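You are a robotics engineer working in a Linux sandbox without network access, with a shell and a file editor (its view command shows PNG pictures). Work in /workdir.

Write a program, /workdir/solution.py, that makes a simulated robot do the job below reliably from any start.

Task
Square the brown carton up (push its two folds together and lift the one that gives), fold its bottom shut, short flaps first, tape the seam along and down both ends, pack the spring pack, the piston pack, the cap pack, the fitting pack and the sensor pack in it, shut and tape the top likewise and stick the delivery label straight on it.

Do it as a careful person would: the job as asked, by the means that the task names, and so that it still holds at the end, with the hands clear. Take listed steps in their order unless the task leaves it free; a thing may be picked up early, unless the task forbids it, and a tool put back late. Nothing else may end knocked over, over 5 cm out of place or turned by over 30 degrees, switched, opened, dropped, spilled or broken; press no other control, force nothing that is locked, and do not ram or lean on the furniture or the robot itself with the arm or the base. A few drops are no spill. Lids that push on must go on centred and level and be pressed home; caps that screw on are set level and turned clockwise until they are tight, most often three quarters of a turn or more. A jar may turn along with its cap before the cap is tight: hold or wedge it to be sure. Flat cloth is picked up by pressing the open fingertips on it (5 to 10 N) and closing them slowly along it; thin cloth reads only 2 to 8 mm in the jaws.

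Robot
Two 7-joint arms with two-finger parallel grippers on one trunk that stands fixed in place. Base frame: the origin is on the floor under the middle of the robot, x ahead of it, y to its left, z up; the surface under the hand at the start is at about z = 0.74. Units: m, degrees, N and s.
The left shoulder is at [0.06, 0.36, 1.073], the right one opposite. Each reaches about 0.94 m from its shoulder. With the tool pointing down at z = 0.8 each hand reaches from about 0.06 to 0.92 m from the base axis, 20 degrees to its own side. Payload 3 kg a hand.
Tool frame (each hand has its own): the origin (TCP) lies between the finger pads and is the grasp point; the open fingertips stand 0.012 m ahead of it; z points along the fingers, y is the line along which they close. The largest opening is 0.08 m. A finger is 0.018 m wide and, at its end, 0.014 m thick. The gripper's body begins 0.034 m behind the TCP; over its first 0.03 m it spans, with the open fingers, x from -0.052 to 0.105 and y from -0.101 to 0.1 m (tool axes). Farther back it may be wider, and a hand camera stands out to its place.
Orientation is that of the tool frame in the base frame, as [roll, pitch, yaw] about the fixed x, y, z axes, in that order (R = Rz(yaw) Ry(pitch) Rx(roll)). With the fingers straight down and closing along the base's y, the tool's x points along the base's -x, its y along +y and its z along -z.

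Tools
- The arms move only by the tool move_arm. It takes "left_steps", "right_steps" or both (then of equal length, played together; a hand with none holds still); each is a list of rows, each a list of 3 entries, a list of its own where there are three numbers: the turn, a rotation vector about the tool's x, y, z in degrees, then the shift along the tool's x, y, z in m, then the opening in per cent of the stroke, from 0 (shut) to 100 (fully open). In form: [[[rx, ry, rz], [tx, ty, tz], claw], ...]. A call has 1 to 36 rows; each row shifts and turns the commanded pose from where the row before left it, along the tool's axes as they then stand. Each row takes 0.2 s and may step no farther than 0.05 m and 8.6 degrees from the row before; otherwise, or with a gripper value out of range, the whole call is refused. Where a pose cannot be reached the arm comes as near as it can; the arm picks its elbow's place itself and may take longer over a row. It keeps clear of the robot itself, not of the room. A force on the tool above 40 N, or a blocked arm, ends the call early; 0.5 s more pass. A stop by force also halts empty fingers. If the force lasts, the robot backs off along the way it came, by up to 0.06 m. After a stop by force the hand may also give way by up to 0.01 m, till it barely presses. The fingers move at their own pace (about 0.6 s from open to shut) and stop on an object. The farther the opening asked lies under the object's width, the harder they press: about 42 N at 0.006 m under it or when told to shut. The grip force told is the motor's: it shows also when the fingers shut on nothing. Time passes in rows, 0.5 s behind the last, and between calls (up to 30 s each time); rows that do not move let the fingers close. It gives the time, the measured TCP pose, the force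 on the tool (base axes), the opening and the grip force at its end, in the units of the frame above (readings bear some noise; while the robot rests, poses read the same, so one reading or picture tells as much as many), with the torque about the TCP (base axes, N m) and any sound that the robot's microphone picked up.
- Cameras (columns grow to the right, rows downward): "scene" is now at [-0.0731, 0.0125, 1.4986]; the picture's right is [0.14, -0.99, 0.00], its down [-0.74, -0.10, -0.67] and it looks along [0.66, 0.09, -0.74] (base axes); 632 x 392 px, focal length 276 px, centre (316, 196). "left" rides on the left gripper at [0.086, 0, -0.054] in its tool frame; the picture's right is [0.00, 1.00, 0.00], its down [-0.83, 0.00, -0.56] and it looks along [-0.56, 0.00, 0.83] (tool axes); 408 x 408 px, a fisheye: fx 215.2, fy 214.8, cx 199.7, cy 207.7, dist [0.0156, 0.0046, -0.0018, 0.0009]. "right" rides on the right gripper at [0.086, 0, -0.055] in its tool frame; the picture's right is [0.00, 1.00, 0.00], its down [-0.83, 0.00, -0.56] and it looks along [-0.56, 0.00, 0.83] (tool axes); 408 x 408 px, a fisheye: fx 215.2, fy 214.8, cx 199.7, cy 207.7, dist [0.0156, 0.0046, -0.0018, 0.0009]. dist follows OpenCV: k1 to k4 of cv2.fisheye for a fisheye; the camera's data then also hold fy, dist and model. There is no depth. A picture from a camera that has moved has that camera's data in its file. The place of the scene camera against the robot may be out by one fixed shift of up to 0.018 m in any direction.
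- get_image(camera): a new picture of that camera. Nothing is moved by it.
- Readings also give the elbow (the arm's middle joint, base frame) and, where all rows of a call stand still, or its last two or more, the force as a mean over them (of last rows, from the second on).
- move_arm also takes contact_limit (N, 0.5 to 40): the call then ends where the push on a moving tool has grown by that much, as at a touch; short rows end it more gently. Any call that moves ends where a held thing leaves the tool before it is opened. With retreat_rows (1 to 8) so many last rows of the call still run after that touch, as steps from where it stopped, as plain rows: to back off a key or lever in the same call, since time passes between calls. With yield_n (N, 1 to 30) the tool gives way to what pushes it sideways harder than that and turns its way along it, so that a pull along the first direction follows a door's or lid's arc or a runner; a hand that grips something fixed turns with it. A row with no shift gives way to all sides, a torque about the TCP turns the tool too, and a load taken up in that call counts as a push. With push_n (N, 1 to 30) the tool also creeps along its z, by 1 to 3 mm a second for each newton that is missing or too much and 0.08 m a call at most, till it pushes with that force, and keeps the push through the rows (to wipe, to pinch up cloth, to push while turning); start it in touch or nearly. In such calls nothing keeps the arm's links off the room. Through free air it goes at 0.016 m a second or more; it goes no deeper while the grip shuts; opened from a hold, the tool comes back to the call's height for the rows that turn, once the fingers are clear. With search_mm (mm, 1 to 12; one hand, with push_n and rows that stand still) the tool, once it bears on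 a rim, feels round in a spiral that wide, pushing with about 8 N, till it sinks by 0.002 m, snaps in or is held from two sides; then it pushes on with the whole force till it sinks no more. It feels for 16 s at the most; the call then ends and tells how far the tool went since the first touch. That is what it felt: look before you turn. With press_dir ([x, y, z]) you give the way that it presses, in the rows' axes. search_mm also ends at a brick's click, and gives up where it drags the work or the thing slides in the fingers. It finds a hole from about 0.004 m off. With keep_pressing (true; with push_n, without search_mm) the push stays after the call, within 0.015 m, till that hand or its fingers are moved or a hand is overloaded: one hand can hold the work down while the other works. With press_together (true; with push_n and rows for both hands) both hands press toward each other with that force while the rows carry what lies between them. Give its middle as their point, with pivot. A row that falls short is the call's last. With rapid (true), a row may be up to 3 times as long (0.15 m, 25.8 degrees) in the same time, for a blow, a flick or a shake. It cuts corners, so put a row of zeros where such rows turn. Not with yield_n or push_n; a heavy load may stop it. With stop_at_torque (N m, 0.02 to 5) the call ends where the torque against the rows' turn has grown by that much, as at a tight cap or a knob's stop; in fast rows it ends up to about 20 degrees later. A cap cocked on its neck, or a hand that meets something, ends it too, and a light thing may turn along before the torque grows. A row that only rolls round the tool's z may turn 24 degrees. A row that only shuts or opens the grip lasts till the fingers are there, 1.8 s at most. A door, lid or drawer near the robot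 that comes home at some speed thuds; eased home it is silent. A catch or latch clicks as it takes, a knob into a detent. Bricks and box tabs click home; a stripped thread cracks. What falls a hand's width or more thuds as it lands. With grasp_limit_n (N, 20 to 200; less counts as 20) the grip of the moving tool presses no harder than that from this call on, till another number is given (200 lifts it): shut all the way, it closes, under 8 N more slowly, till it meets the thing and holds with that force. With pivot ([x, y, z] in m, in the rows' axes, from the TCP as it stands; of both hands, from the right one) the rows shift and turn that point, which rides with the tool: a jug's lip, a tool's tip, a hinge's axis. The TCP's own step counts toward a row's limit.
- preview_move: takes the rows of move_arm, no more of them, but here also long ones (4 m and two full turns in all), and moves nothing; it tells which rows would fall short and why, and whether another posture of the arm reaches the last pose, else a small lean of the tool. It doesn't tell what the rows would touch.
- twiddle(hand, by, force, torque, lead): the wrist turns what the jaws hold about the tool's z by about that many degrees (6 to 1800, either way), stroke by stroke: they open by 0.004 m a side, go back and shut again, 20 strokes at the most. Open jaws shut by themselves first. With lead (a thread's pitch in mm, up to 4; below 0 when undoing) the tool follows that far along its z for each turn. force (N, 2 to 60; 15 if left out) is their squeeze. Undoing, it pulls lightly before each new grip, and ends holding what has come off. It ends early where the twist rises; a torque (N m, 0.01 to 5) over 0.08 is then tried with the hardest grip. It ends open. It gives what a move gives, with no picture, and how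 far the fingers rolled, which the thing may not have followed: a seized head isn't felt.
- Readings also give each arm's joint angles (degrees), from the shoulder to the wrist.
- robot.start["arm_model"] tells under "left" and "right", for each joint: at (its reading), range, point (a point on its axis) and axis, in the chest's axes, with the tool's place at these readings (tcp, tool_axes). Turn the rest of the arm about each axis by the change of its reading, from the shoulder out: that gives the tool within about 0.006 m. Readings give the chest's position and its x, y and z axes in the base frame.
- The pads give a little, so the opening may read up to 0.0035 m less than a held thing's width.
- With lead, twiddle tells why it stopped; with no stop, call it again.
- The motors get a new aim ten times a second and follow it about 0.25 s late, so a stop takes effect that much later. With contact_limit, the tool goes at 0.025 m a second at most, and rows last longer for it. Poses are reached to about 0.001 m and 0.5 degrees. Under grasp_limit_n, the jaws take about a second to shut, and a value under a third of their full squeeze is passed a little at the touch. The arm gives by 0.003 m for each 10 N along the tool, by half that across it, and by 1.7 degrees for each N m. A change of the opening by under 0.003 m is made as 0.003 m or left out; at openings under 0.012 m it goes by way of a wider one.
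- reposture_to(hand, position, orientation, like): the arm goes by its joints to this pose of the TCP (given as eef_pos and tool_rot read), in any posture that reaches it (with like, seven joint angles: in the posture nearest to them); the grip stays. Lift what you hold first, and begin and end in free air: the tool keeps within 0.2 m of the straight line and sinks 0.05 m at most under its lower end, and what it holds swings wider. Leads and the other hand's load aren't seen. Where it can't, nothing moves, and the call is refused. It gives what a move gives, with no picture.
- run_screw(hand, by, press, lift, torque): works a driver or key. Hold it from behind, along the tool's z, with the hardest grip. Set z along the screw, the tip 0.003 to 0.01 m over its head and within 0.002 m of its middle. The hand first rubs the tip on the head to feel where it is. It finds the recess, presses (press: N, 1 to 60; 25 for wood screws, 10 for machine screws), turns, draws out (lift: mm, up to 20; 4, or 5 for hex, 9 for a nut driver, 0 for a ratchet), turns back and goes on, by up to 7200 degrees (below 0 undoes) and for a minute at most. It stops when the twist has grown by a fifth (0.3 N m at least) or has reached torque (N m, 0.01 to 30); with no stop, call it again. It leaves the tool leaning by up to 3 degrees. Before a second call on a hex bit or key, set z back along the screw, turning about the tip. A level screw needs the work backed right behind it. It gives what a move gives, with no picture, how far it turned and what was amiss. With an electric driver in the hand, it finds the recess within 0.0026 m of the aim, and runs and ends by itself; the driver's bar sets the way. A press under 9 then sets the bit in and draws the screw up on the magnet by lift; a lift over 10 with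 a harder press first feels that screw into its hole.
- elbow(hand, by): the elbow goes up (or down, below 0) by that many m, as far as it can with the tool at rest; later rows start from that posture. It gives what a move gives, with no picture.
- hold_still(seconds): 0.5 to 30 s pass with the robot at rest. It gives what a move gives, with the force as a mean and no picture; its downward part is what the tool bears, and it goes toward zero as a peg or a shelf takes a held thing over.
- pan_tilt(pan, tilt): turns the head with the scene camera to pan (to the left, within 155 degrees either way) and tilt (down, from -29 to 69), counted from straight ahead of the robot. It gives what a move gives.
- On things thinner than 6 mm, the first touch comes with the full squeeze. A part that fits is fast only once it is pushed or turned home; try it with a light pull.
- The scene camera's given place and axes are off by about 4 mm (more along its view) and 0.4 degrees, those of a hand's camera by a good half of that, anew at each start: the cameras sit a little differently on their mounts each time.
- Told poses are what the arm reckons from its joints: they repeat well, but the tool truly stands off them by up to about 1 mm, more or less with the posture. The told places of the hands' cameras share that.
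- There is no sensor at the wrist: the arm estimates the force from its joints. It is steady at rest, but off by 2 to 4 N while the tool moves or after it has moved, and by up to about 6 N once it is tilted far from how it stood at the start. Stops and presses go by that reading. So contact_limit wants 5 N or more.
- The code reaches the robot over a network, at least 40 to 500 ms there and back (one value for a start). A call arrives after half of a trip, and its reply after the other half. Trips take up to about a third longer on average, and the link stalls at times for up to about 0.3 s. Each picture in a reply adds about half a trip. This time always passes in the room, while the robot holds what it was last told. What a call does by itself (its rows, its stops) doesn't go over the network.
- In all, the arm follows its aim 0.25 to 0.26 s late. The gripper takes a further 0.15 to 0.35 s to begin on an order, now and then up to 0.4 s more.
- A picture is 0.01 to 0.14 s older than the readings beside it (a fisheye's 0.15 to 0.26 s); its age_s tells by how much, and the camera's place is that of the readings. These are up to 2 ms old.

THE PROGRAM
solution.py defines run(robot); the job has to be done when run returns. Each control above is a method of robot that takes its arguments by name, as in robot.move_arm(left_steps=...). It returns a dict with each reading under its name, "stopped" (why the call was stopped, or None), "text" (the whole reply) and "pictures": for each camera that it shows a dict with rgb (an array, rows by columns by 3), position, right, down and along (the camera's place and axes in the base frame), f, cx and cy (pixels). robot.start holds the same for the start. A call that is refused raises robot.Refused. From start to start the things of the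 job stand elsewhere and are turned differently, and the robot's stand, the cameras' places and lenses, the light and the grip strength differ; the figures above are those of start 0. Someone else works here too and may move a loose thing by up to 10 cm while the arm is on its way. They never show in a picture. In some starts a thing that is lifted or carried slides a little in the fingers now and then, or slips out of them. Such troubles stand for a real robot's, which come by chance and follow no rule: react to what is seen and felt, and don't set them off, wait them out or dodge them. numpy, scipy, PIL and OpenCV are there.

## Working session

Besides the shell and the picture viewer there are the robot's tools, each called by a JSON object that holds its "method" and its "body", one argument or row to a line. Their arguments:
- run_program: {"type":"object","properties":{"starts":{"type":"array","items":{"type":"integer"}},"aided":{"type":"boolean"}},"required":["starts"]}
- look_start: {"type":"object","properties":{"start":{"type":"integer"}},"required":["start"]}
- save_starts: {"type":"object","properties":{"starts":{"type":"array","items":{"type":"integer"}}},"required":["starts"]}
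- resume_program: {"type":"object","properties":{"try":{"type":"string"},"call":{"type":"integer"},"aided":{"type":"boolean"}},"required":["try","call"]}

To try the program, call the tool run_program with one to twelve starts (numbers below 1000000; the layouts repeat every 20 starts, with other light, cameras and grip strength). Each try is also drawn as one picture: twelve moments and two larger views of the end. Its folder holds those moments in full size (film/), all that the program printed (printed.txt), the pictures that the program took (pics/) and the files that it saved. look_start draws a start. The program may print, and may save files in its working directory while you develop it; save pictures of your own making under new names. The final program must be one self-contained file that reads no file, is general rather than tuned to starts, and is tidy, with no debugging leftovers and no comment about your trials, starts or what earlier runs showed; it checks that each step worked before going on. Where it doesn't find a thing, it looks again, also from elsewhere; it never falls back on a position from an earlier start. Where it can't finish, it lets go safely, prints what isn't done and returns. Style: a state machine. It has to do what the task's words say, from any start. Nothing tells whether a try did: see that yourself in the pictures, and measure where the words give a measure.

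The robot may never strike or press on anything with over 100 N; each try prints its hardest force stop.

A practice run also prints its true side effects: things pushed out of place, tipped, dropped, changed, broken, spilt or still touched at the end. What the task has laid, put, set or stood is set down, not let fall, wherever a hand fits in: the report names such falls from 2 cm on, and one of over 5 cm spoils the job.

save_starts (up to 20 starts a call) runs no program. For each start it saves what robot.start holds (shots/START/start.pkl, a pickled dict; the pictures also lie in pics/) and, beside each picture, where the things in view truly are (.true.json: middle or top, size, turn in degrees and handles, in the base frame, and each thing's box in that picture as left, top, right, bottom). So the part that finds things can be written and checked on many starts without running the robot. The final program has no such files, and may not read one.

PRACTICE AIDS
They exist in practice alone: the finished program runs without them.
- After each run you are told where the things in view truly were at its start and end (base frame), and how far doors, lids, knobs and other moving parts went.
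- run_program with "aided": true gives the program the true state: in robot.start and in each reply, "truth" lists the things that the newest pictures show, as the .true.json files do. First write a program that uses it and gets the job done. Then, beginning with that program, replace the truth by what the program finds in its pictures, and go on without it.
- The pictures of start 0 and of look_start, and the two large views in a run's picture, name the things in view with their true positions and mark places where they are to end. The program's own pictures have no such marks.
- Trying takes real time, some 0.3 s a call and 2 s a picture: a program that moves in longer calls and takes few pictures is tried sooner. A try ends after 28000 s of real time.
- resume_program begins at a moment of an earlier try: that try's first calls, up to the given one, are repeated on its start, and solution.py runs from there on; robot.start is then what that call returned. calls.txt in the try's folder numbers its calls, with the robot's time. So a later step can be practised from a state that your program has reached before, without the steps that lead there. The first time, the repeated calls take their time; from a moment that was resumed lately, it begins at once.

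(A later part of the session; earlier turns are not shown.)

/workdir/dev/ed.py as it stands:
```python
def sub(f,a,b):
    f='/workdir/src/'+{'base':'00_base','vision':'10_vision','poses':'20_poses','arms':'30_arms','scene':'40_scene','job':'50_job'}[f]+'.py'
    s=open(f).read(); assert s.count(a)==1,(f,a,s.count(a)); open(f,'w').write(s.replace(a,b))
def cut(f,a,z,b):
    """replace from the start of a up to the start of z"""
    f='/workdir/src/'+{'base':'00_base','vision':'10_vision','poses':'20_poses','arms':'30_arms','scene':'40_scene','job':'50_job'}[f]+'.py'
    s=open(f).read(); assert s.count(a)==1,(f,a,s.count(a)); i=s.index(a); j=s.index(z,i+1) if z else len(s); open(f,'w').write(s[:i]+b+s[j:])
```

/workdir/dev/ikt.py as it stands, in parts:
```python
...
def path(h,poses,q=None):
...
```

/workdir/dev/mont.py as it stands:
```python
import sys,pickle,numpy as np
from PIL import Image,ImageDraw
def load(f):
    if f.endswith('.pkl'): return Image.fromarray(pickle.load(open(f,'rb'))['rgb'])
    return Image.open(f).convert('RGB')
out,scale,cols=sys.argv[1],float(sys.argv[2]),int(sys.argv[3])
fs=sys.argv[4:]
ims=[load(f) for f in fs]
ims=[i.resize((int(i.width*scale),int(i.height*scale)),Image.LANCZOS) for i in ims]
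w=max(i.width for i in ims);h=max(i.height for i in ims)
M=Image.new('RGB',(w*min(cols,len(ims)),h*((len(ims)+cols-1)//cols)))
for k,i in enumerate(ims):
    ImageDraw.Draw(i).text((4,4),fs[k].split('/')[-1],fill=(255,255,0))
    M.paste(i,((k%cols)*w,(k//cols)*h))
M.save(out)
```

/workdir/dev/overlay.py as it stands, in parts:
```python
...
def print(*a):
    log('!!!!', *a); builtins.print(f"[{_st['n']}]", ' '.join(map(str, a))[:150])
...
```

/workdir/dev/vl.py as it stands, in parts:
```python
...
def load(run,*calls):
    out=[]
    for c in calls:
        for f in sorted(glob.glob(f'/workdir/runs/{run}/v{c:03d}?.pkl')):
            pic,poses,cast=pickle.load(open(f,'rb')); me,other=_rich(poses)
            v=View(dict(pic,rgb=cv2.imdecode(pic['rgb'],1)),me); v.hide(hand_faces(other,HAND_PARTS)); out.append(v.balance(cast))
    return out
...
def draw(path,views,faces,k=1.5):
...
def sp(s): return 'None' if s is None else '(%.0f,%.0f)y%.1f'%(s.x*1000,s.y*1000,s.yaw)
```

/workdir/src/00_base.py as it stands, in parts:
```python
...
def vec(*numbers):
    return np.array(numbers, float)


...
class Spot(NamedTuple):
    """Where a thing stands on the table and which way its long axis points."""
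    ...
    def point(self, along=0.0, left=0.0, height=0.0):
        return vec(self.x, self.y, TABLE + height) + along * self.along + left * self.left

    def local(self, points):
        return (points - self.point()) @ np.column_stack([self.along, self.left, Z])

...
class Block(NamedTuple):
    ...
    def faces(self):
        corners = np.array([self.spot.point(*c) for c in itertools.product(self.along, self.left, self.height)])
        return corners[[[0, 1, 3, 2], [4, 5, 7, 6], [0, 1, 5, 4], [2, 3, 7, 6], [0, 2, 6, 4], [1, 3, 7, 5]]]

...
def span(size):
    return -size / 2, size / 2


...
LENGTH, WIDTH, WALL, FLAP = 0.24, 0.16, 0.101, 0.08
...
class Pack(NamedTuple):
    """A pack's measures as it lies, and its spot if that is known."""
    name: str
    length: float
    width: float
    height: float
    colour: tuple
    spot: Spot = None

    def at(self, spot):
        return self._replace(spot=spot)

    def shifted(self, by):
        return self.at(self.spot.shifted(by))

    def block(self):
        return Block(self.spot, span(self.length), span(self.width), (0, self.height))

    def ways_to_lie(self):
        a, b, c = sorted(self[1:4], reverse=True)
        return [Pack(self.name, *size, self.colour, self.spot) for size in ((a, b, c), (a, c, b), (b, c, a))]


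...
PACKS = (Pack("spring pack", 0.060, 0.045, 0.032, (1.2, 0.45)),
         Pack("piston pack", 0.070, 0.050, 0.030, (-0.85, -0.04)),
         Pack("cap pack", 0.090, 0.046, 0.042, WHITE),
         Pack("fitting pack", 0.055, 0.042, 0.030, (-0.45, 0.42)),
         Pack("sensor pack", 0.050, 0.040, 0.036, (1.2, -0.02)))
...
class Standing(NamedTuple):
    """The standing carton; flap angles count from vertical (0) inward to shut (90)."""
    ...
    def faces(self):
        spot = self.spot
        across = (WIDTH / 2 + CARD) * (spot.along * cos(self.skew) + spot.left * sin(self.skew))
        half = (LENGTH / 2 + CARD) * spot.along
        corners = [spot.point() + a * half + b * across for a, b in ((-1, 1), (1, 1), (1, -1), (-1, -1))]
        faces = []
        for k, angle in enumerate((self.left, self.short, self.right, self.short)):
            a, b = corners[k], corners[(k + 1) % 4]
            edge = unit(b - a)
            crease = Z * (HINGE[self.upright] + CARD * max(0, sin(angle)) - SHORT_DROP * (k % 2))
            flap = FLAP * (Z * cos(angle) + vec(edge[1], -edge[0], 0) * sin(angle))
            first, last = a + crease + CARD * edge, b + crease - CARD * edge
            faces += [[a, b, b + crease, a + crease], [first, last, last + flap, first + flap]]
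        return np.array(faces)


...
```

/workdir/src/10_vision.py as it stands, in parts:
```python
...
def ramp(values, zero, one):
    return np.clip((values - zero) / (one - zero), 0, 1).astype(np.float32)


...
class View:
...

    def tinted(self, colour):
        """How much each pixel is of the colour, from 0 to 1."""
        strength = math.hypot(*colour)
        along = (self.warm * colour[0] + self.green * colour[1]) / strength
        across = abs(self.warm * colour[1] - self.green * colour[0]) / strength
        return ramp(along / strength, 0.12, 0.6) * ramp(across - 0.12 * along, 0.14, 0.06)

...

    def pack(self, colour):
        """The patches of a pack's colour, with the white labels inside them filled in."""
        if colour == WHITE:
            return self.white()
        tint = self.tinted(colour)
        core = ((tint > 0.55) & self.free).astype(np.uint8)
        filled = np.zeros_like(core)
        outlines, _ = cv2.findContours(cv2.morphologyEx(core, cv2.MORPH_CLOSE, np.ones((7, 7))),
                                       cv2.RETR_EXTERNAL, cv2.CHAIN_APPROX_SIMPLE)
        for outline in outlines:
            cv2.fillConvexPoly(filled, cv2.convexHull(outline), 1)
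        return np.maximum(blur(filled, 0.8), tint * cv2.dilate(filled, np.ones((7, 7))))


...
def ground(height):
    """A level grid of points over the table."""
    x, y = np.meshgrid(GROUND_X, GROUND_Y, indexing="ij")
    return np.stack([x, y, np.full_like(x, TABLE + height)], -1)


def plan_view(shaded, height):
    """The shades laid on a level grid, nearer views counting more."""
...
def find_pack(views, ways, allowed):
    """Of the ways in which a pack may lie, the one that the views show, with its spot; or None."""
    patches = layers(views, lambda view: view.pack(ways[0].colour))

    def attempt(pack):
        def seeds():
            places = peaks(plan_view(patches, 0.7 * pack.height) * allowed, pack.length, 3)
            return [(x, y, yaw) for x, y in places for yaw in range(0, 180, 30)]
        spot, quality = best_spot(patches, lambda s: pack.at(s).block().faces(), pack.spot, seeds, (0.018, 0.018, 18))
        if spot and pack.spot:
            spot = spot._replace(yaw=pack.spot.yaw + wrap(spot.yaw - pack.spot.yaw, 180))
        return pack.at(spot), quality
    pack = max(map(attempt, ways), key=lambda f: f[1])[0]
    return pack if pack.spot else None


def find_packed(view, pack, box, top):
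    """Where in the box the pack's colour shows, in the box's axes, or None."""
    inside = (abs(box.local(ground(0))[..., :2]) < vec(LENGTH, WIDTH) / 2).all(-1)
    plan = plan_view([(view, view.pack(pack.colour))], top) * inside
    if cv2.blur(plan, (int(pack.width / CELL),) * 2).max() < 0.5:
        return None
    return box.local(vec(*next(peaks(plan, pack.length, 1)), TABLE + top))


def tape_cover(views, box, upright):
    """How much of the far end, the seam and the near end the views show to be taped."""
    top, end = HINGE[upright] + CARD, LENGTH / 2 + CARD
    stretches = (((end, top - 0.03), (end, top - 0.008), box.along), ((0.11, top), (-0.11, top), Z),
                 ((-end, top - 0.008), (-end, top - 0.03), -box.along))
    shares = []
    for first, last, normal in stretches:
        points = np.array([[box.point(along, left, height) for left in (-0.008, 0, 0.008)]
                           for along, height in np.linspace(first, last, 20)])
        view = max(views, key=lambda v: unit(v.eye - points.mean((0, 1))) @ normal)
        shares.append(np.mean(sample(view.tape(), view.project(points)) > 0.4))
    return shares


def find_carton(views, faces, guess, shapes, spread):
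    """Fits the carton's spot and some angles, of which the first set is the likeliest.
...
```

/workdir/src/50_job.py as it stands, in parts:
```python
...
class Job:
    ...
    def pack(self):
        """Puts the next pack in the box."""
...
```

View /workdir/runs/058_start13/f200_carton.jpg

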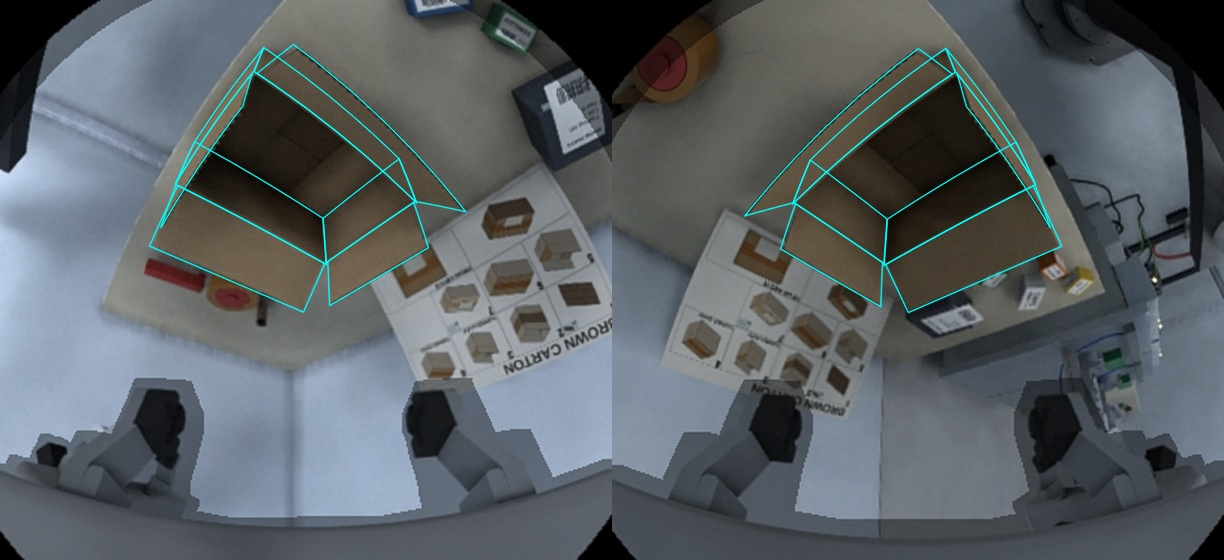

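```bash
cd /workdir; cat dev/ed.py; python3 - <<'E'
import sys; sys.path.insert(0,'dev')
from ed import *
sub('base',"""        faces = []
        for k, angle in enumerate((self.left, self.short, self.right, self.short)):""","""        faces = [corners] if self.upright else []
        for k, angle in enumerate((self.left, self.short, self.right, self.short)):""")
E
cat > /tmp/t.py <<'E'
exec(open('/workdir/dev/vl.py').read())
for c,a in ((187,(90,0,0,0)),(200,(90,-45,-45,0))):
    v=load('058_start13',c)
    r=find_carton(v,lambda s,*a:Standing(s,True,*a).faces(),Spot(.58,-.18,0),[a],(8,14,14,14)); print(sp(r[0]),r[1],r[2])
E
python3 /tmp/t.py; ./lg 058_start13 128 166; ./build resume=058_start13:183 trouble=0
```

```text
def sub(f,a,b):
    f='/workdir/src/'+{'base':'00_base','vision':'10_vision','poses':'20_poses','arms':'30_arms','scene':'40_scene','job':'50_job'}[f]+'.py'
    s=open(f).read(); assert s.count(a)==1,(f,a,s.count(a)); open(f,'w').write(s.replace(a,b))
def cut(f,a,z,b):
    """replace from the start of a up to the start of z"""
    f='/workdir/src/'+{'base':'00_base','vision':'10_vision','poses':'20_poses','arms':'30_arms','scene':'40_scene','job':'50_job'}[f]+'.py'
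    s=open(f).read(); assert s.count(a)==1,(f,a,s.count(a)); i=s.index(a); j=s.index(z,i+1) if z else len(s); open(f,'w').write(s[:i]+b+s[j:])
(578,-181)y0.0 [90.436  1.171  2.805  1.454] 0.9520138438860571
(581,-180)y-0.1 [ 90.274 -41.148 -39.208   2.711] 0.9344975531157785
# /workdir/runs/058_start13
 SEE gun (642,-528)y5.0
129 273s reposture_to swing_out>reposture:1736 R(606,-546,938)
130 275s take_gun>go:1736 R(607,-547,807)
131 277s take_gun:1736 R(606,-547,767)
132 279s grip>jaws:1736 R(606,-547,767) o22.1/22N red_tape_gun=(643,-526,769)y5
133 280s take_gun:1736 R(607,-548,786)F(1,-1,-4) o22.1/22N red_tape_gun=(644,-527,789)y5
134 282s take_gun:1736 R(606,-547,999)F(1,-1,-5) o22.1/22N red_tape_gun=(643,-526,1001)y5
135 287s :1738 R(678,-384,1149) o22.1/22N red_tape_gun=(700,-378,1113)y20t90
136 289s go:1739 L(531,-226,1015)
137 293s :1740 L(532,-227,940)F(-0,-0,11) miss7/1 C_left_B=90 C_front_B=88 C_back_B=89 C_right_B=90
138 296s :1741 R(750,-143,1053)F(1,1,-4) o22.1/22N red_tape_gun=(771,-137,1017)y19t90
139 298s :1742 R(735,-149,1053)F(5,1,-4) o22.4/22N red_tape_gun=(757,-143,1017)y20t90
140 304s :1743 R(655,-179,1119)F(1,0,5) miss4/1 o22.1/22N {'heard': 'rip, rip, rip'} red_tape_gun=(677,-173,1083)y21t90 C_front_B=90 C_back_B=90
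141 308s :1745 L(598,-136,951)
142 310s :1747 L(599,-136,939)F(-1,-0,16) miss8/0 red_tape_gun=(677,-173,1083)y19t90
143 317s :1748 R(394,-275,1096)F(2,1,-5) o22.1/22N {'heard': 'rip, rip, rip, rip'} red_tape_gun=(430,-264,1075)y20t90
144 322s :1748 R(303,-308,971)F(1,-0,-4) o22.1/22N q(-137,60,84,168,12,66,-25) red_tape_gun=(342,-297,983)y20t90
145 326s :1749 R(313,-304,934)F(-2,-2,-3) o22.1/22N {'heard': 'rip, rip'} red_tape_gun=(352,-292,945)y20t90
146 330s :1750 R(409,-268,1042) o22.1/22N red_tape_gun=(442,-259,1017)y20t90
147 331s :1751 R(414,-267,1043)F(-4,-2,0) o22.1/22N red_tape_gun=(447,-257,1017)y20t90
148 334s :1753 R(442,-406,1042)F(1,-1,-4) o22.1/22N {'heard': 'snap'} red_tape_gun=(475,-396,1017)y20t90
149 335s :1754 L(598,-135,981) C=(633,-274,871)y21t90
150 340s return_gun:1755 R(607,-547,791)F(1,1,-4) o22.1/22N red_tape_gun=(644,-526,794)y5
151 342s return_gun:1755 R(607,-546,766)F(2,-3,2) o22.1/22N red_tape_gun=(645,-526,769)y5
152 344s return_gun>jaws:1755 R(607,-546,766)
153 346s return_gun:1755 R(607,-546,896)
154 349s see_carton>go_both:1756 L(482,-133,1140) R(555,-328,1139)
155 356s reposture_to ease>reposture:1756 R(556,-328,1139)
 SEE carton (601,-200)y21.5 (90.2,110.1,110.5,90.3) q0.88
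159 360s is_taped>go:1757 L(500,260,1101)
160 363s is_taped>go:1757 R(473,-267,1097)
163 369s is_taped>go:1757 R(727,-150,1052)
166 374s is_taped>go:1757 R(558,-328,1140)
 SEE tape (1.00,1.00,1.00)
==== turn_over (call 166, real 417 s)
['align', 'clear', 'crack', 'label', 'pack', 'shut', 'splay', 'square', 'stand', 'survey', 'tape', 'turn_over']
```

View /workdir/runs/058_start13/f166_tape.jpg

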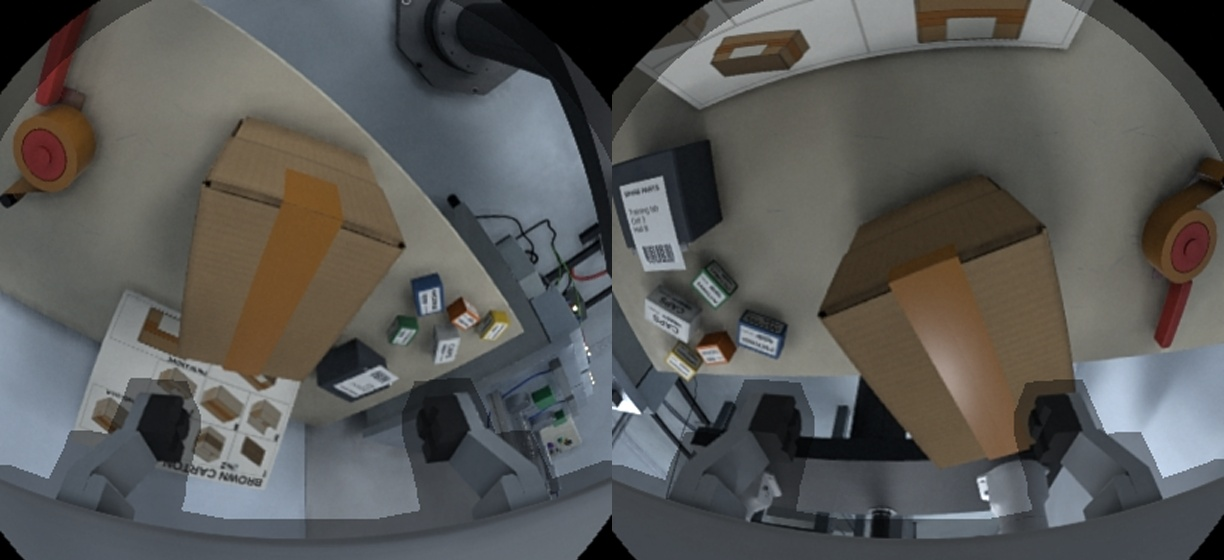

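{"method": "resume_program", "body": {
  "try": "058_start13",
  "call": 183,
  "aided": true
}}

```text
start 13: the program ran to its end; ended at 586 s after 89 calls; force stops 0; side effects: sp sensors is still touched; picture: runs/059_start13/film.png
truly, at the start (base frame, m): brown carton middle [0.536, -0.172, 0.742], turned -85.0 degrees; spring pack middle [0.488, 0.286, 0.756], turned 34.0 degrees; brown carton inside top [0.492, -0.176, 0.823], turned -85.0 degrees; piston pack middle [0.543, 0.091, 0.755], turned 63.0 degrees; cap pack middle [0.629, 0.245, 0.761], turned 54.0 degrees; fitting pack middle [0.634, 0.141, 0.755], turned 30.0 degrees; sensor pack middle [0.735, 0.003, 0.758], turned -82.0 degrees; delivery label middle [0.75, 0.157, 0.815], turned -95.0 degrees; brown carton left wall middle [0.532, -0.132, 0.748], turned to 2.0 degrees (shut 90.0, open 0.0); brown carton left bottom flap middle [0.445, -0.141, 0.748], turned to 0.0 degrees (shut 90.0, open 0.0); brown carton front bottom flap middle [0.445, -0.181, 0.742], turned to 0.0 degrees (shut 90.0, open 0.0); brown carton left top flap middle [0.62, -0.124, 0.748], turned to 0.0 degrees (shut 90.0, open 0.0); brown carton back wall middle [0.552, -0.331, 0.751], turned to 178.0 degrees (shut 90.0, open 0.0); brown carton back bottom flap middle [0.461, -0.34, 0.751], turned to 0.0 degrees (shut 90.0, open 0.0); brown carton front top flap middle [0.627, -0.163, 0.742], turned to 0.0 degrees (shut 90.0, open 0.0); label feeder middle [0.775, 0.155, 0.777], turned -95.0 degrees
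truly, at the end (base frame, m): brown carton middle [0.579, -0.263, 0.792], turned 180.0 degrees; spring pack middle [0.482, -0.191, 0.763], turned 90.0 degrees; brown carton inside top [0.58, -0.181, 0.748], turned 180.0 degrees; piston pack middle [0.532, -0.191, 0.762], turned 90.0 degrees; cap pack middle [0.593, -0.189, 0.764], turned 89.0 degrees; fitting pack middle [0.529, -0.194, 0.792], turned -90.0 degrees; sensor pack middle [0.571, -0.189, 0.824], turned 90.0 degrees; delivery label middle [0.75, 0.157, 0.815], turned -95.0 degrees; brown carton back wall middle [0.58, -0.099, 0.792], turned to 90.1 degrees (shut 90.0, open 0.0); brown carton front top flap middle [0.579, -0.288, 0.875], turned to -39.0 degrees (shut 90.0, open 0.0); brown carton back bottom flap middle [0.58, -0.14, 0.742], turned to 90.0 degrees (shut 90.0, open 0.0); brown carton right bottom flap middle [0.498, -0.18, 0.745], turned to 89.7 degrees (shut 90.0, open 0.0); brown carton right top flap middle [0.458, -0.18, 0.88], turned to 0.2 degrees (shut 90.0, open 0.0); brown carton right wall middle [0.458, -0.18, 0.792], turned to 89.9 degrees (shut 90.0, open 0.0); brown carton back top flap middle [0.58, -0.072, 0.873], turned to -42.2 degrees (shut 90.0, open 0.0); brown carton left bottom flap middle [0.661, -0.182, 0.745], turned to 89.7 degrees (shut 90.0, open 0.0)
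truly, parts that move: brown carton left wall turns from 90 (shut) to 0 (open) degrees: 2 at the start, 2 to 89.9 on the way, 89.9 at the end; brown carton left bottom flap turns from 90 (shut) to 0 (open) degrees: 0 at the start, 0 to 90 on the way, 89.7 at the end; brown carton front bottom flap turns from 90 (shut) to 0 (open) degrees: 0 at the start, -49.2 to 90.3 on the way, 90 at the end; brown carton left top flap turns from 90 (shut) to 0 (open) degrees: 0 at the start, -1.5 to 0 on the way, -1.4 at the end; brown carton back wall turns from 90 (shut) to 0 (open) degrees: 178 at the start, 90.1 to 178 on the way, 90.1 at the end; brown carton back bottom flap turns from 90 (shut) to 0 (open) degrees: 0 at the start, -43.6 to 90.3 on the way, 90 at the end; brown carton front top flap turns from 90 (shut) to 0 (open) degrees: 0 at the start, -78.1 to 0.8 on the way, -39 at the end; brown carton right bottom flap turns from 90 (shut) to 0 (open) degrees: -0 at the start, -0 to 90 on the way, 89.7 at the end
[272] HALT the sensor pack does not go into the box
[272] halted
[272] real 811 s
```

```bash
cd /workdir; ./lg 059_start13 183 280; ls runs/059_start13/*.jpg
```

```text
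# /workdir/runs/059_start13
184 421s see_carton>go_both:1610 L(493,-77,1140) R(493,-283,1140) C=(581,-262,792)y-180t90 spring=(488,286,756)y34 piston=(543,91,755)y63 cap=(595,245,761)y54 fitting=(634,141,755)y30 sensor=(520,188,758)y-83 delivery_label=(750,157,815)y-95 C_back_wall=90 C_r
 SEE carton (578,-181)y-0.0 (90.2,1.1,3.0,1.9) q0.95
188 426s go_both:1617 L(612,-99,953) R(545,-262,954) C_left_wall=90 C_back_B=90
189 428s :1618 L(612,-100,904) R(545,-262,904)
190 429s grip>jaws:1619 L(612,-99,903) o3.2/22N R(545,-262,903) o3.2/22N C=(581,-263,792)y180t90 
191 431s :1621 L(615,-98,903) o3.2/22N R(547,-261,904) o3.2/22N C=(583,-262,792)y180t90
192 435s :1623 L(616,-38,923)F(1,7,2) miss3/0 o4.5/23N R(547,-322,922)F(1,-5,-0) o5.8/22N C=(583,-261,861)y180t88 C_back_T=-86 C_front_T=-78
193 438s :1626 L(615,-58,888)F(1,5,8) o3.2/21N R(546,-302,888)F(0,-4,3) o3.2/22N C=(582,-262,792)y180t90 C_back_T=-42 C_front_T=-42
194 440s jaws:1628 L(614,-59,886) R(546,-301,887) C_front_T=-39
195 441s :1630 L(614,-19,931) R(546,-341,931)
196 444s see_carton>go_both:1631 L(493,-76,1140) R(493,-282,1140)
197 446s reposture_to ease>reposture:1631 L(493,-76,1140)
 SEE carton (580,-180)y-0.2 (90.3,-41.3,-38.7,2.7) q0.94
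==== pack (call 200, real 558 s)
201 452s go_alone>go_both:1837 L(486,286,899) R(500,-501,1101) label_feeder=(775,155,777)y-95 red_tape_gun=(644,-525,769)y5
 SEE spring pack (487,283)y34.3 0.032
204 454s pick:1837 L(487,283,799)
205 456s pick:1837 L(488,283,770)
206 458s grip>jaws:1837 L(487,283,770) o44.2/22N spring=(489,284,756)y34
207 459s pick:1837 L(487,283,789) o44.2/22N spring=(489,284,775)y34
208 464s go:1841 L(550,-192,876) o44.2/22N q(48,47,-7,79,40,59,114) spring=(545,-190,864)y90t20
209 465s :1842 L(549,-192,843) o44.2/22N spring=(544,-189,830)y90t20
210 468s :1843 L(539,-192,786) o44.2/22N spring=(532,-189,774)y90t28 C_left_B=90
211 470s jaws:1845 L(539,-192,786) spring=(526,-189,763)y89
212 472s :1847 L(549,-192,940) q(48,42,-8,79,39,64,117)
213 474s go_alone>go_both:1848 L(581,-150,990) R(500,-500,1101)
 SEE packed spring pack (-36,-22,39)
==== pack (call 215, real 607 s)
216 477s go_alone>go_both:1837 L(542,90,898) R(500,-500,1101)
 SEE piston pack (544,88)y63.3 0.03
219 480s pick:1837 L(544,89,797)
220 481s pick:1837 L(544,88,767)
221 484s grip>jaws:1837 L(544,88,767) o49.9/22N piston=(545,90,755)y63
222 485s pick:1837 L(544,88,787) o49.9/22N piston=(545,90,775)y63
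223 488s go:1841 L(591,-192,874) o49.9/21N piston=(591,-189,862)y90
224 490s :1842 L(592,-192,822) o49.9/22N piston=(591,-189,810)y90
225 494s :1843 L(550,-192,784) o49.9/22N spring=(490,-190,763)y92 piston=(546,-189,773)y90t18
226 496s jaws:1845 L(550,-192,784) piston=(539,-189,762)y90
227 498s :1847 L(591,-192,940) q(53,40,-12,84,34,45,113)
228 500s go_alone>go_both:1848 L(579,-150,990) R(499,-500,1101)
 SEE packed spring pack (-92,-10,39)
 SEE packed piston pack (-40,-14,37)
==== pack (call 230, real 651 s)
231 504s go_alone>go_both:1837 L(593,246,910) R(500,-500,1101)
 SEE cap pack (595,242)y54.1 0.042
234 506s pick:1837 L(594,242,809)
235 508s pick:1837 L(595,242,779)
236 510s grip>jaws:1837 L(595,242,779) o45.1/22N
237 510s pick:1837 L(594,242,799) o45.1/22N cap=(595,244,781)y54
238 515s go:1841 L(594,-192,886) o45.1/22N cap=(594,-189,868)y90
239 516s :1842 L(593,-192,840) miss2/0 o45.1/21N cap=(593,-189,821)y90
240 520s :1843 L(593,-191,786) miss2/0 o45.1/22N C=(579,-262,792)y180t90 spring=(482,-190,763)y90 piston=(530,-190,762)y90 cap=(593,-189,768)y90
241 522s jaws:1845 L(593,-191,786) C=(576,-262,792)y180t90 spring=(479,-190,763)y90 piston=(526,-190,762)y90 cap=(590,-189,765)y90
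242 524s :1847 L(594,-191,940) q(52,41,-11,83,33,46,113) piston=(529,-190,762)y90
243 526s go_alone>go_both:1848 L(579,-149,991) R(500,-500,1101)
 SEE packed spring pack (-96,-14,39)
 SEE packed piston pack (-48,-14,37)
 SEE packed cap pack (-16,-10,45)
==== pack (call 245, real 696 s)
246 535s go_alone>go_both:1837 L(634,140,897) R(499,-500,1101)
 SEE fitting pack (635,143)y29.3 0.03
249 537s pick:1837 L(636,142,797)
250 539s pick:1837 L(635,142,767)
251 541s grip>jaws:1837 L(635,142,767) o41.9/22N
252 542s pick:1837 L(635,143,788) o41.9/21N fitting=(634,143,776)y30
253 550s go:1841 L(552,-158,968) o41.9/22N fitting=(551,-156,956)y-114t10
254 552s go:1841 L(543,-195,874) o41.9/22N q(51,50,-13,75,47,67,113) fitting=(537,-194,863)y-90t25
255 553s :1842 L(543,-195,859) o41.9/22N q(51,52,-12,74,47,67,113) fitting=(537,-194,848)y-90t25
256 555s :1843 L(542,-194,814) o41.9/22N fitting=(537,-194,803)y-90t25
257 557s jaws:1845 L(542,-195,816) miss2/0 C=(579,-263,792)y180t90 spring=(482,-191,763)y90 piston=(532,-191,762)y90 cap=(593,-190,764)y89 fitting=(530,-194,792)y-90
258 559s :1847 L(542,-195,940) q(50,45,-12,74,44,72,118)
259 561s go_alone>go_both:1848 L(581,-151,991) R(500,-500,1101)
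 SEE packed spring pack (-100,-18,39)
 SEE packed piston pack (-40,-10,37)
 SEE packed cap pack (-12,-10,45)
 SEE packed fitting pack (-48,-18,67)
==== pack (call 261, real 760 s)
262 568s go_alone>go_both:1837 L(517,189,902) R(499,-500,1101)
 SEE sensor pack (517,190)y97.0 0.036
265 571s pick:1837 L(517,190,803)
266 573s pick:1837 L(517,190,772)
267 574s grip>jaws:1837 L(517,190,773) o39.7/22N sensor=(517,189,758)y-83
268 575s pick:1837 L(517,190,793) o39.7/22N sensor=(517,188,778)y-83
269 583s go:1841 L(569,-190,878) o39.7/22N sensor=(569,-189,863)y90
270 584s :1842 L(568,-190,866) o39.7/22N sensor=(568,-188,850)y90
271 586s :1843 L(571,-190,838) miss17/0 o39.7/22N q(58,48,-15,87,45,37,104) STOP row 1 (left hand): touchi sensor=(571,-189,823)y90
!!!! HALT the sensor pack does not go into the box
!!!! halted
!!!! real 811 s
runs/059_start13/f187_carton.jpg
runs/059_start13/f200_carton.jpg
runs/059_start13/f203_pack.jpg
runs/059_start13/f215_inside.jpg
runs/059_start13/f218_pack.jpg
runs/059_start13/f230_inside.jpg
runs/059_start13/f233_pack.jpg
runs/059_start13/f245_inside.jpg
runs/059_start13/f248_pack.jpg
runs/059_start13/f261_inside.jpg
runs/059_start13/f264_pack.jpg
runs/059_start13/f272_trouble.jpg
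```

```bash
cd /workdir; grep -E "^271 " runs/059_start13/log.txt; python3 dev/mont.py /tmp/m.jpg 1 2 runs/059_start13/f245_inside.jpg runs/059_start13/f261_inside.jpg
```

```text
271 586s  :1843 L(571,-190,838) miss17/0 o39.7/22N q(58,48,-15,87,45,37,104) STOP stopped in row 1 (left hand): the force on the tool changed by as much as was asked; the commanded pose now li sensor=(571,-189,823)y90
```

View /tmp/m.jpg

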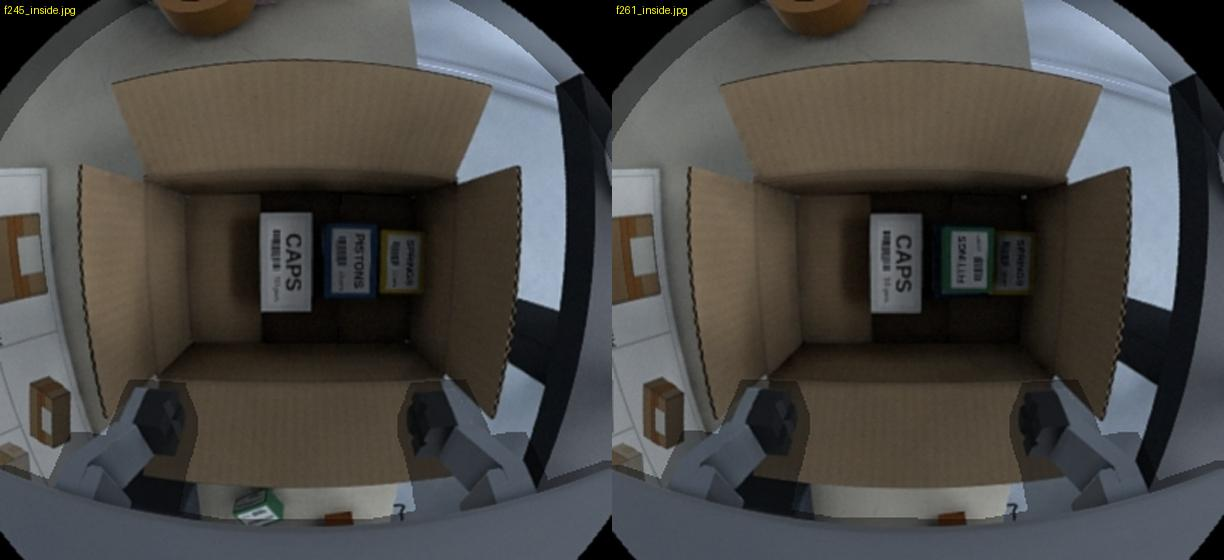

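View /workdir/runs/059_start13/f272_trouble.jpg

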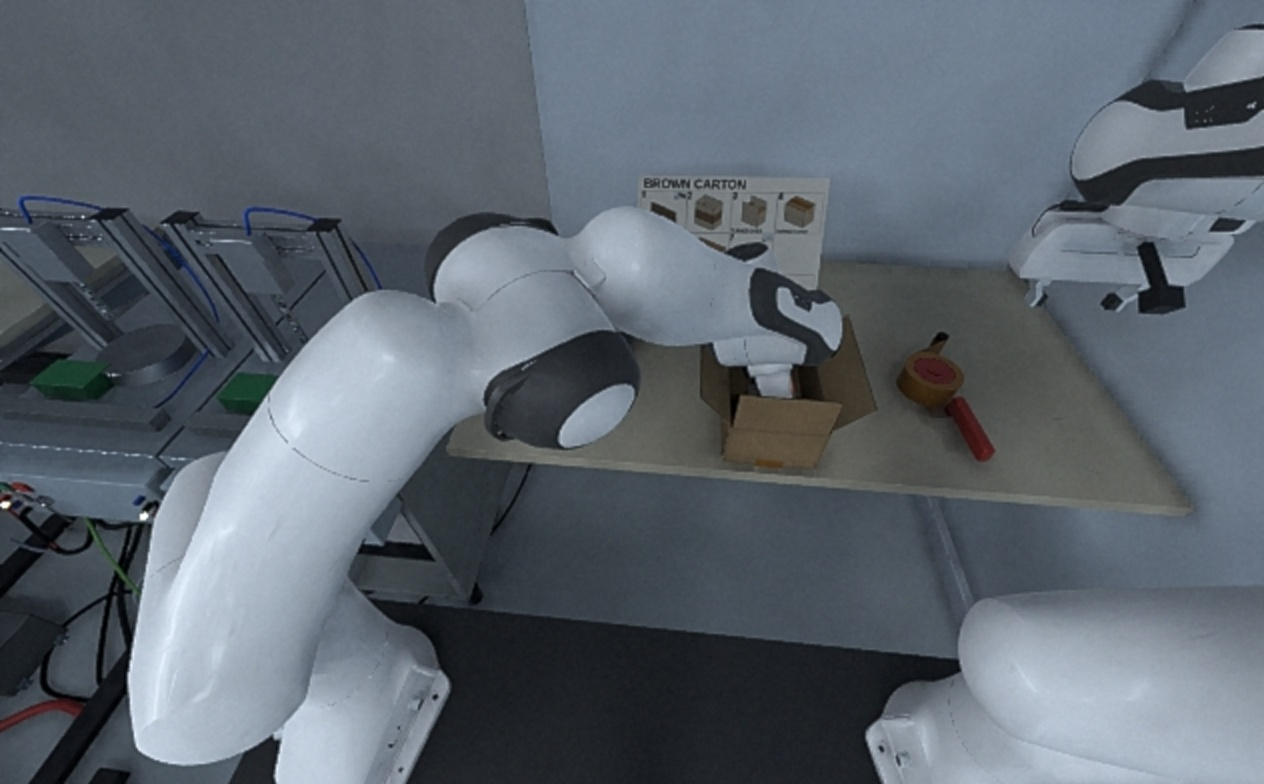

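```bash
cd /workdir; python3 - <<'E'
import sys; sys.path.insert(0,'dev')
from ed import *
sub('base','''    """A pack's measures as it lies, and its spot if that is known."""''','''    """A pack's measures as it lies, its spot if that is known, and the height of what it lies on."""''')
sub('base','''    spot: Spot = None

    def at(self, spot):''','''    spot: Spot = None
    floor: float = 0.0

    @property
    def top(self):
        return self.floor + self.height

    def at(self, spot):''')
sub('base',"span(self.width), (0, self.height))","span(self.width), (self.floor, self.top))")
sub('base',"Pack(self.name, *size, self.colour, self.spot) for","Pack(self.name, *size, *self[4:]) for")
sub('vision',"plan_view(patches, 0.7 * pack.height)","plan_view(patches, pack.floor + 0.7 * pack.height)")
E
cat > /tmp/t.py <<'E'
exec(open('/workdir/dev/vl.py').read())
box=Spot(.58,-.18,0)
inside = (abs(box.local(ground(0))[..., :2]) < vec(LENGTH, WIDTH) / 2).all(-1)
for c,ks in ((215,[0]),(230,[0,1]),(245,[0,1,2]),(261,[0,2,3])):
    v=load('059_start13',c); fs=[]
    for k in ks:
        p=PACKS[k]._replace(floor=[.007,.007,.0035,.037][k])
        t=time.time(); r=find_pack(v,p.ways_to_lie(),inside); print(c,p.name,r and (sp(r.spot),r[1:4]),time.time()-t)
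        if r: fs.append(r.block().faces())
    draw(f'/tmp/i{c}.jpg',v,fs,1)
E
python3 /tmp/t.py; python3 dev/mont.py /tmp/m.jpg 1 4 /tmp/i215.jpg /tmp/i230.jpg /tmp/i245.jpg /tmp/i261.jpg
```

```text
215 spring pack ('(557,-151)y104.4', (0.06, 0.045, 0.032)) 1.6162941455841064
230 spring pack None 1.0776746273040771
230 piston pack ('(540,-193)y90.1', (0.07, 0.05, 0.03)) 1.2326951026916504
245 spring pack None 1.2014636993408203
245 piston pack ('(530,-193)y89.7', (0.07, 0.05, 0.03)) 1.0956101417541504
245 cap pack ('(589,-192)y89.5', (0.09, 0.046, 0.042)) 0.9777865409851074
261 spring pack ('(478,-206)y82.9', (0.06, 0.032, 0.045)) 1.120901107788086
261 cap pack ('(593,-192)y89.2', (0.09, 0.046, 0.042)) 1.1445717811584473
261 fitting pack ('(532,-197)y90.6', (0.055, 0.042, 0.03)) 1.1487369537353516
```

View /tmp/m.jpg

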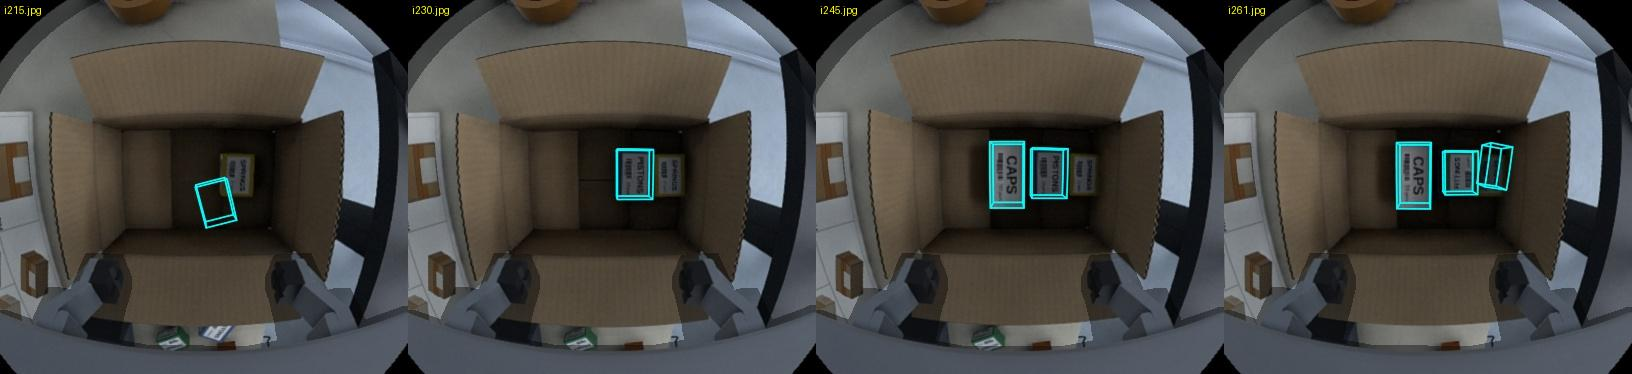

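```bash
cd /workdir; cat > /tmp/t.py <<'E'
exec(open('/workdir/dev/vl.py').read())
v=load('059_start13',230)[0]
ims=[np.clip(v.picture['rgb']*2.5,0,255)[...,::-1]]+[np.repeat(np.clip(a*255,0,255)[...,None],3,2) for a in (v.warm/1.4,(v.green+.2)/.8,v.pack(PACKS[0].colour),v.pack(PACKS[4].colour))]
cv2.imwrite('/tmp/m.jpg',cv2.resize(np.hstack([i[90:270,80:330] for i in ims]).astype(np.uint8),None,fx=1.3,fy=1.3))
for y,x in ((200,200),(140,200),(215,260),(157,265),(193,265),(170,150),(175,275)): print((y,x),v.picture['rgb'][y,x],v.warm[y-1:y+2,x-1:x+2].mean().round(2),v.green[y-1:y+2,x-1:x+2].mean().round(2),v.light[y,x].round(2))
E
python3 /tmp/t.py
```

```text
(200, 200) [23 19 13] 0.5 0.04 -1.51
(140, 200) [18 15 10] 0.5 0.01 -1.69
(215, 260) [11  9  6] 0.45 0.05 -2.08
(157, 265) [41 41 33] 0.21 0.08 -0.76
(193, 265) [45 43 34] 0.26 0.09 -0.73
(170, 150) [54 46 36] 0.38 0.02 -0.63
(175, 275) [30 25 10] 0.91 0.33 -1.46
```

View /tmp/m.jpg

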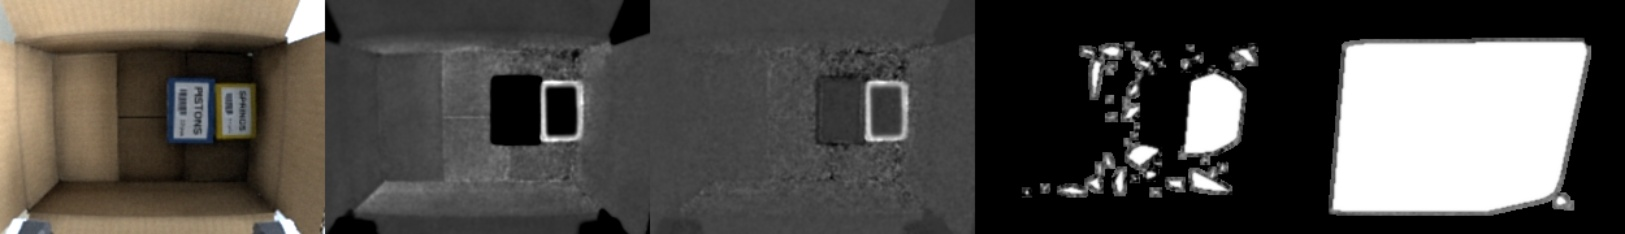

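```bash
cd /workdir; python3 - <<'E'
import sys; sys.path.insert(0,'dev')
from ed import *
sub('vision','''    def tinted(self, colour):
        """How much each pixel is of the colour, from 0 to 1."""''','''    def tinted(self, colour, on_card=False):
        """How much each pixel is of the colour, from 0 to 1; shaded card is itself rather warm."""
        least, full = (0.5, 0.8) if on_card and colour[0] > 0 else (0.12, 0.6)''')
sub('vision',"ramp(along / strength, 0.12, 0.6)","ramp(along / strength, least, full)")
sub('vision',"    def pack(self, colour):","    def pack(self, colour, on_card):")
sub('vision',"tint = self.tinted(colour)","tint = self.tinted(colour, on_card)")
sub('vision',"view.pack(ways[0].colour))","view.pack(ways[0].colour, ways[0].floor > 0))")
cut('vision','def find_packed(','def tape_cover(','''def find_packed(views, ways, box):
    """Likewise for a pack in the box."""
    inside = (abs(box.local(ground(0))[..., :2]) < vec(LENGTH, WIDTH) / 2).all(-1)
    pack = find_pack(views, ways, inside)
    return pack if pack and (abs(box.local(pack.spot.point())[:2]) < vec(LENGTH, WIDTH) / 2).all() else None


''')
E
cat > /tmp/t.py <<'E'
exec(open('/workdir/dev/vl.py').read())
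box=Spot(.58,-.18,0)
for c,ks in ((215,[0,4,2]),(230,[0,1,2,3,4]),(245,[0,1,2]),(261,[0,1,2,3,4])):
    v=load('059_start13',c); fs=[]
    for k in ks:
        p=PACKS[k]._replace(floor=[.007,.007,.0035,.037,.045][k])
        t=time.time(); r=find_packed(v,p.ways_to_lie(),box); print(c,p.name,r and (sp(r.spot),r[1:4]))
E
python3 /tmp/t.py
```

```text
215 spring pack ('(525,-193)y88.1', (0.06, 0.045, 0.032))
215 sensor pack None
215 cap pack None
230 spring pack ('(489,-194)y90.4', (0.06, 0.032, 0.045))
230 piston pack ('(540,-193)y90.1', (0.07, 0.05, 0.03))
230 cap pack ('(536,-194)y84.2', (0.046, 0.042, 0.09))
230 fitting pack None
230 sensor pack None
245 spring pack ('(479,-193)y89.3', (0.06, 0.032, 0.045))
245 piston pack ('(530,-193)y89.7', (0.07, 0.05, 0.03))
245 cap pack ('(589,-192)y89.5', (0.09, 0.046, 0.042))
261 spring pack ('(481,-193)y86.9', (0.06, 0.032, 0.045))
261 piston pack ('(537,-194)y89.9', (0.07, 0.05, 0.03))
261 cap pack ('(593,-192)y89.2', (0.09, 0.046, 0.042))
261 fitting pack ('(532,-197)y90.6', (0.055, 0.042, 0.03))
261 sensor pack None
```

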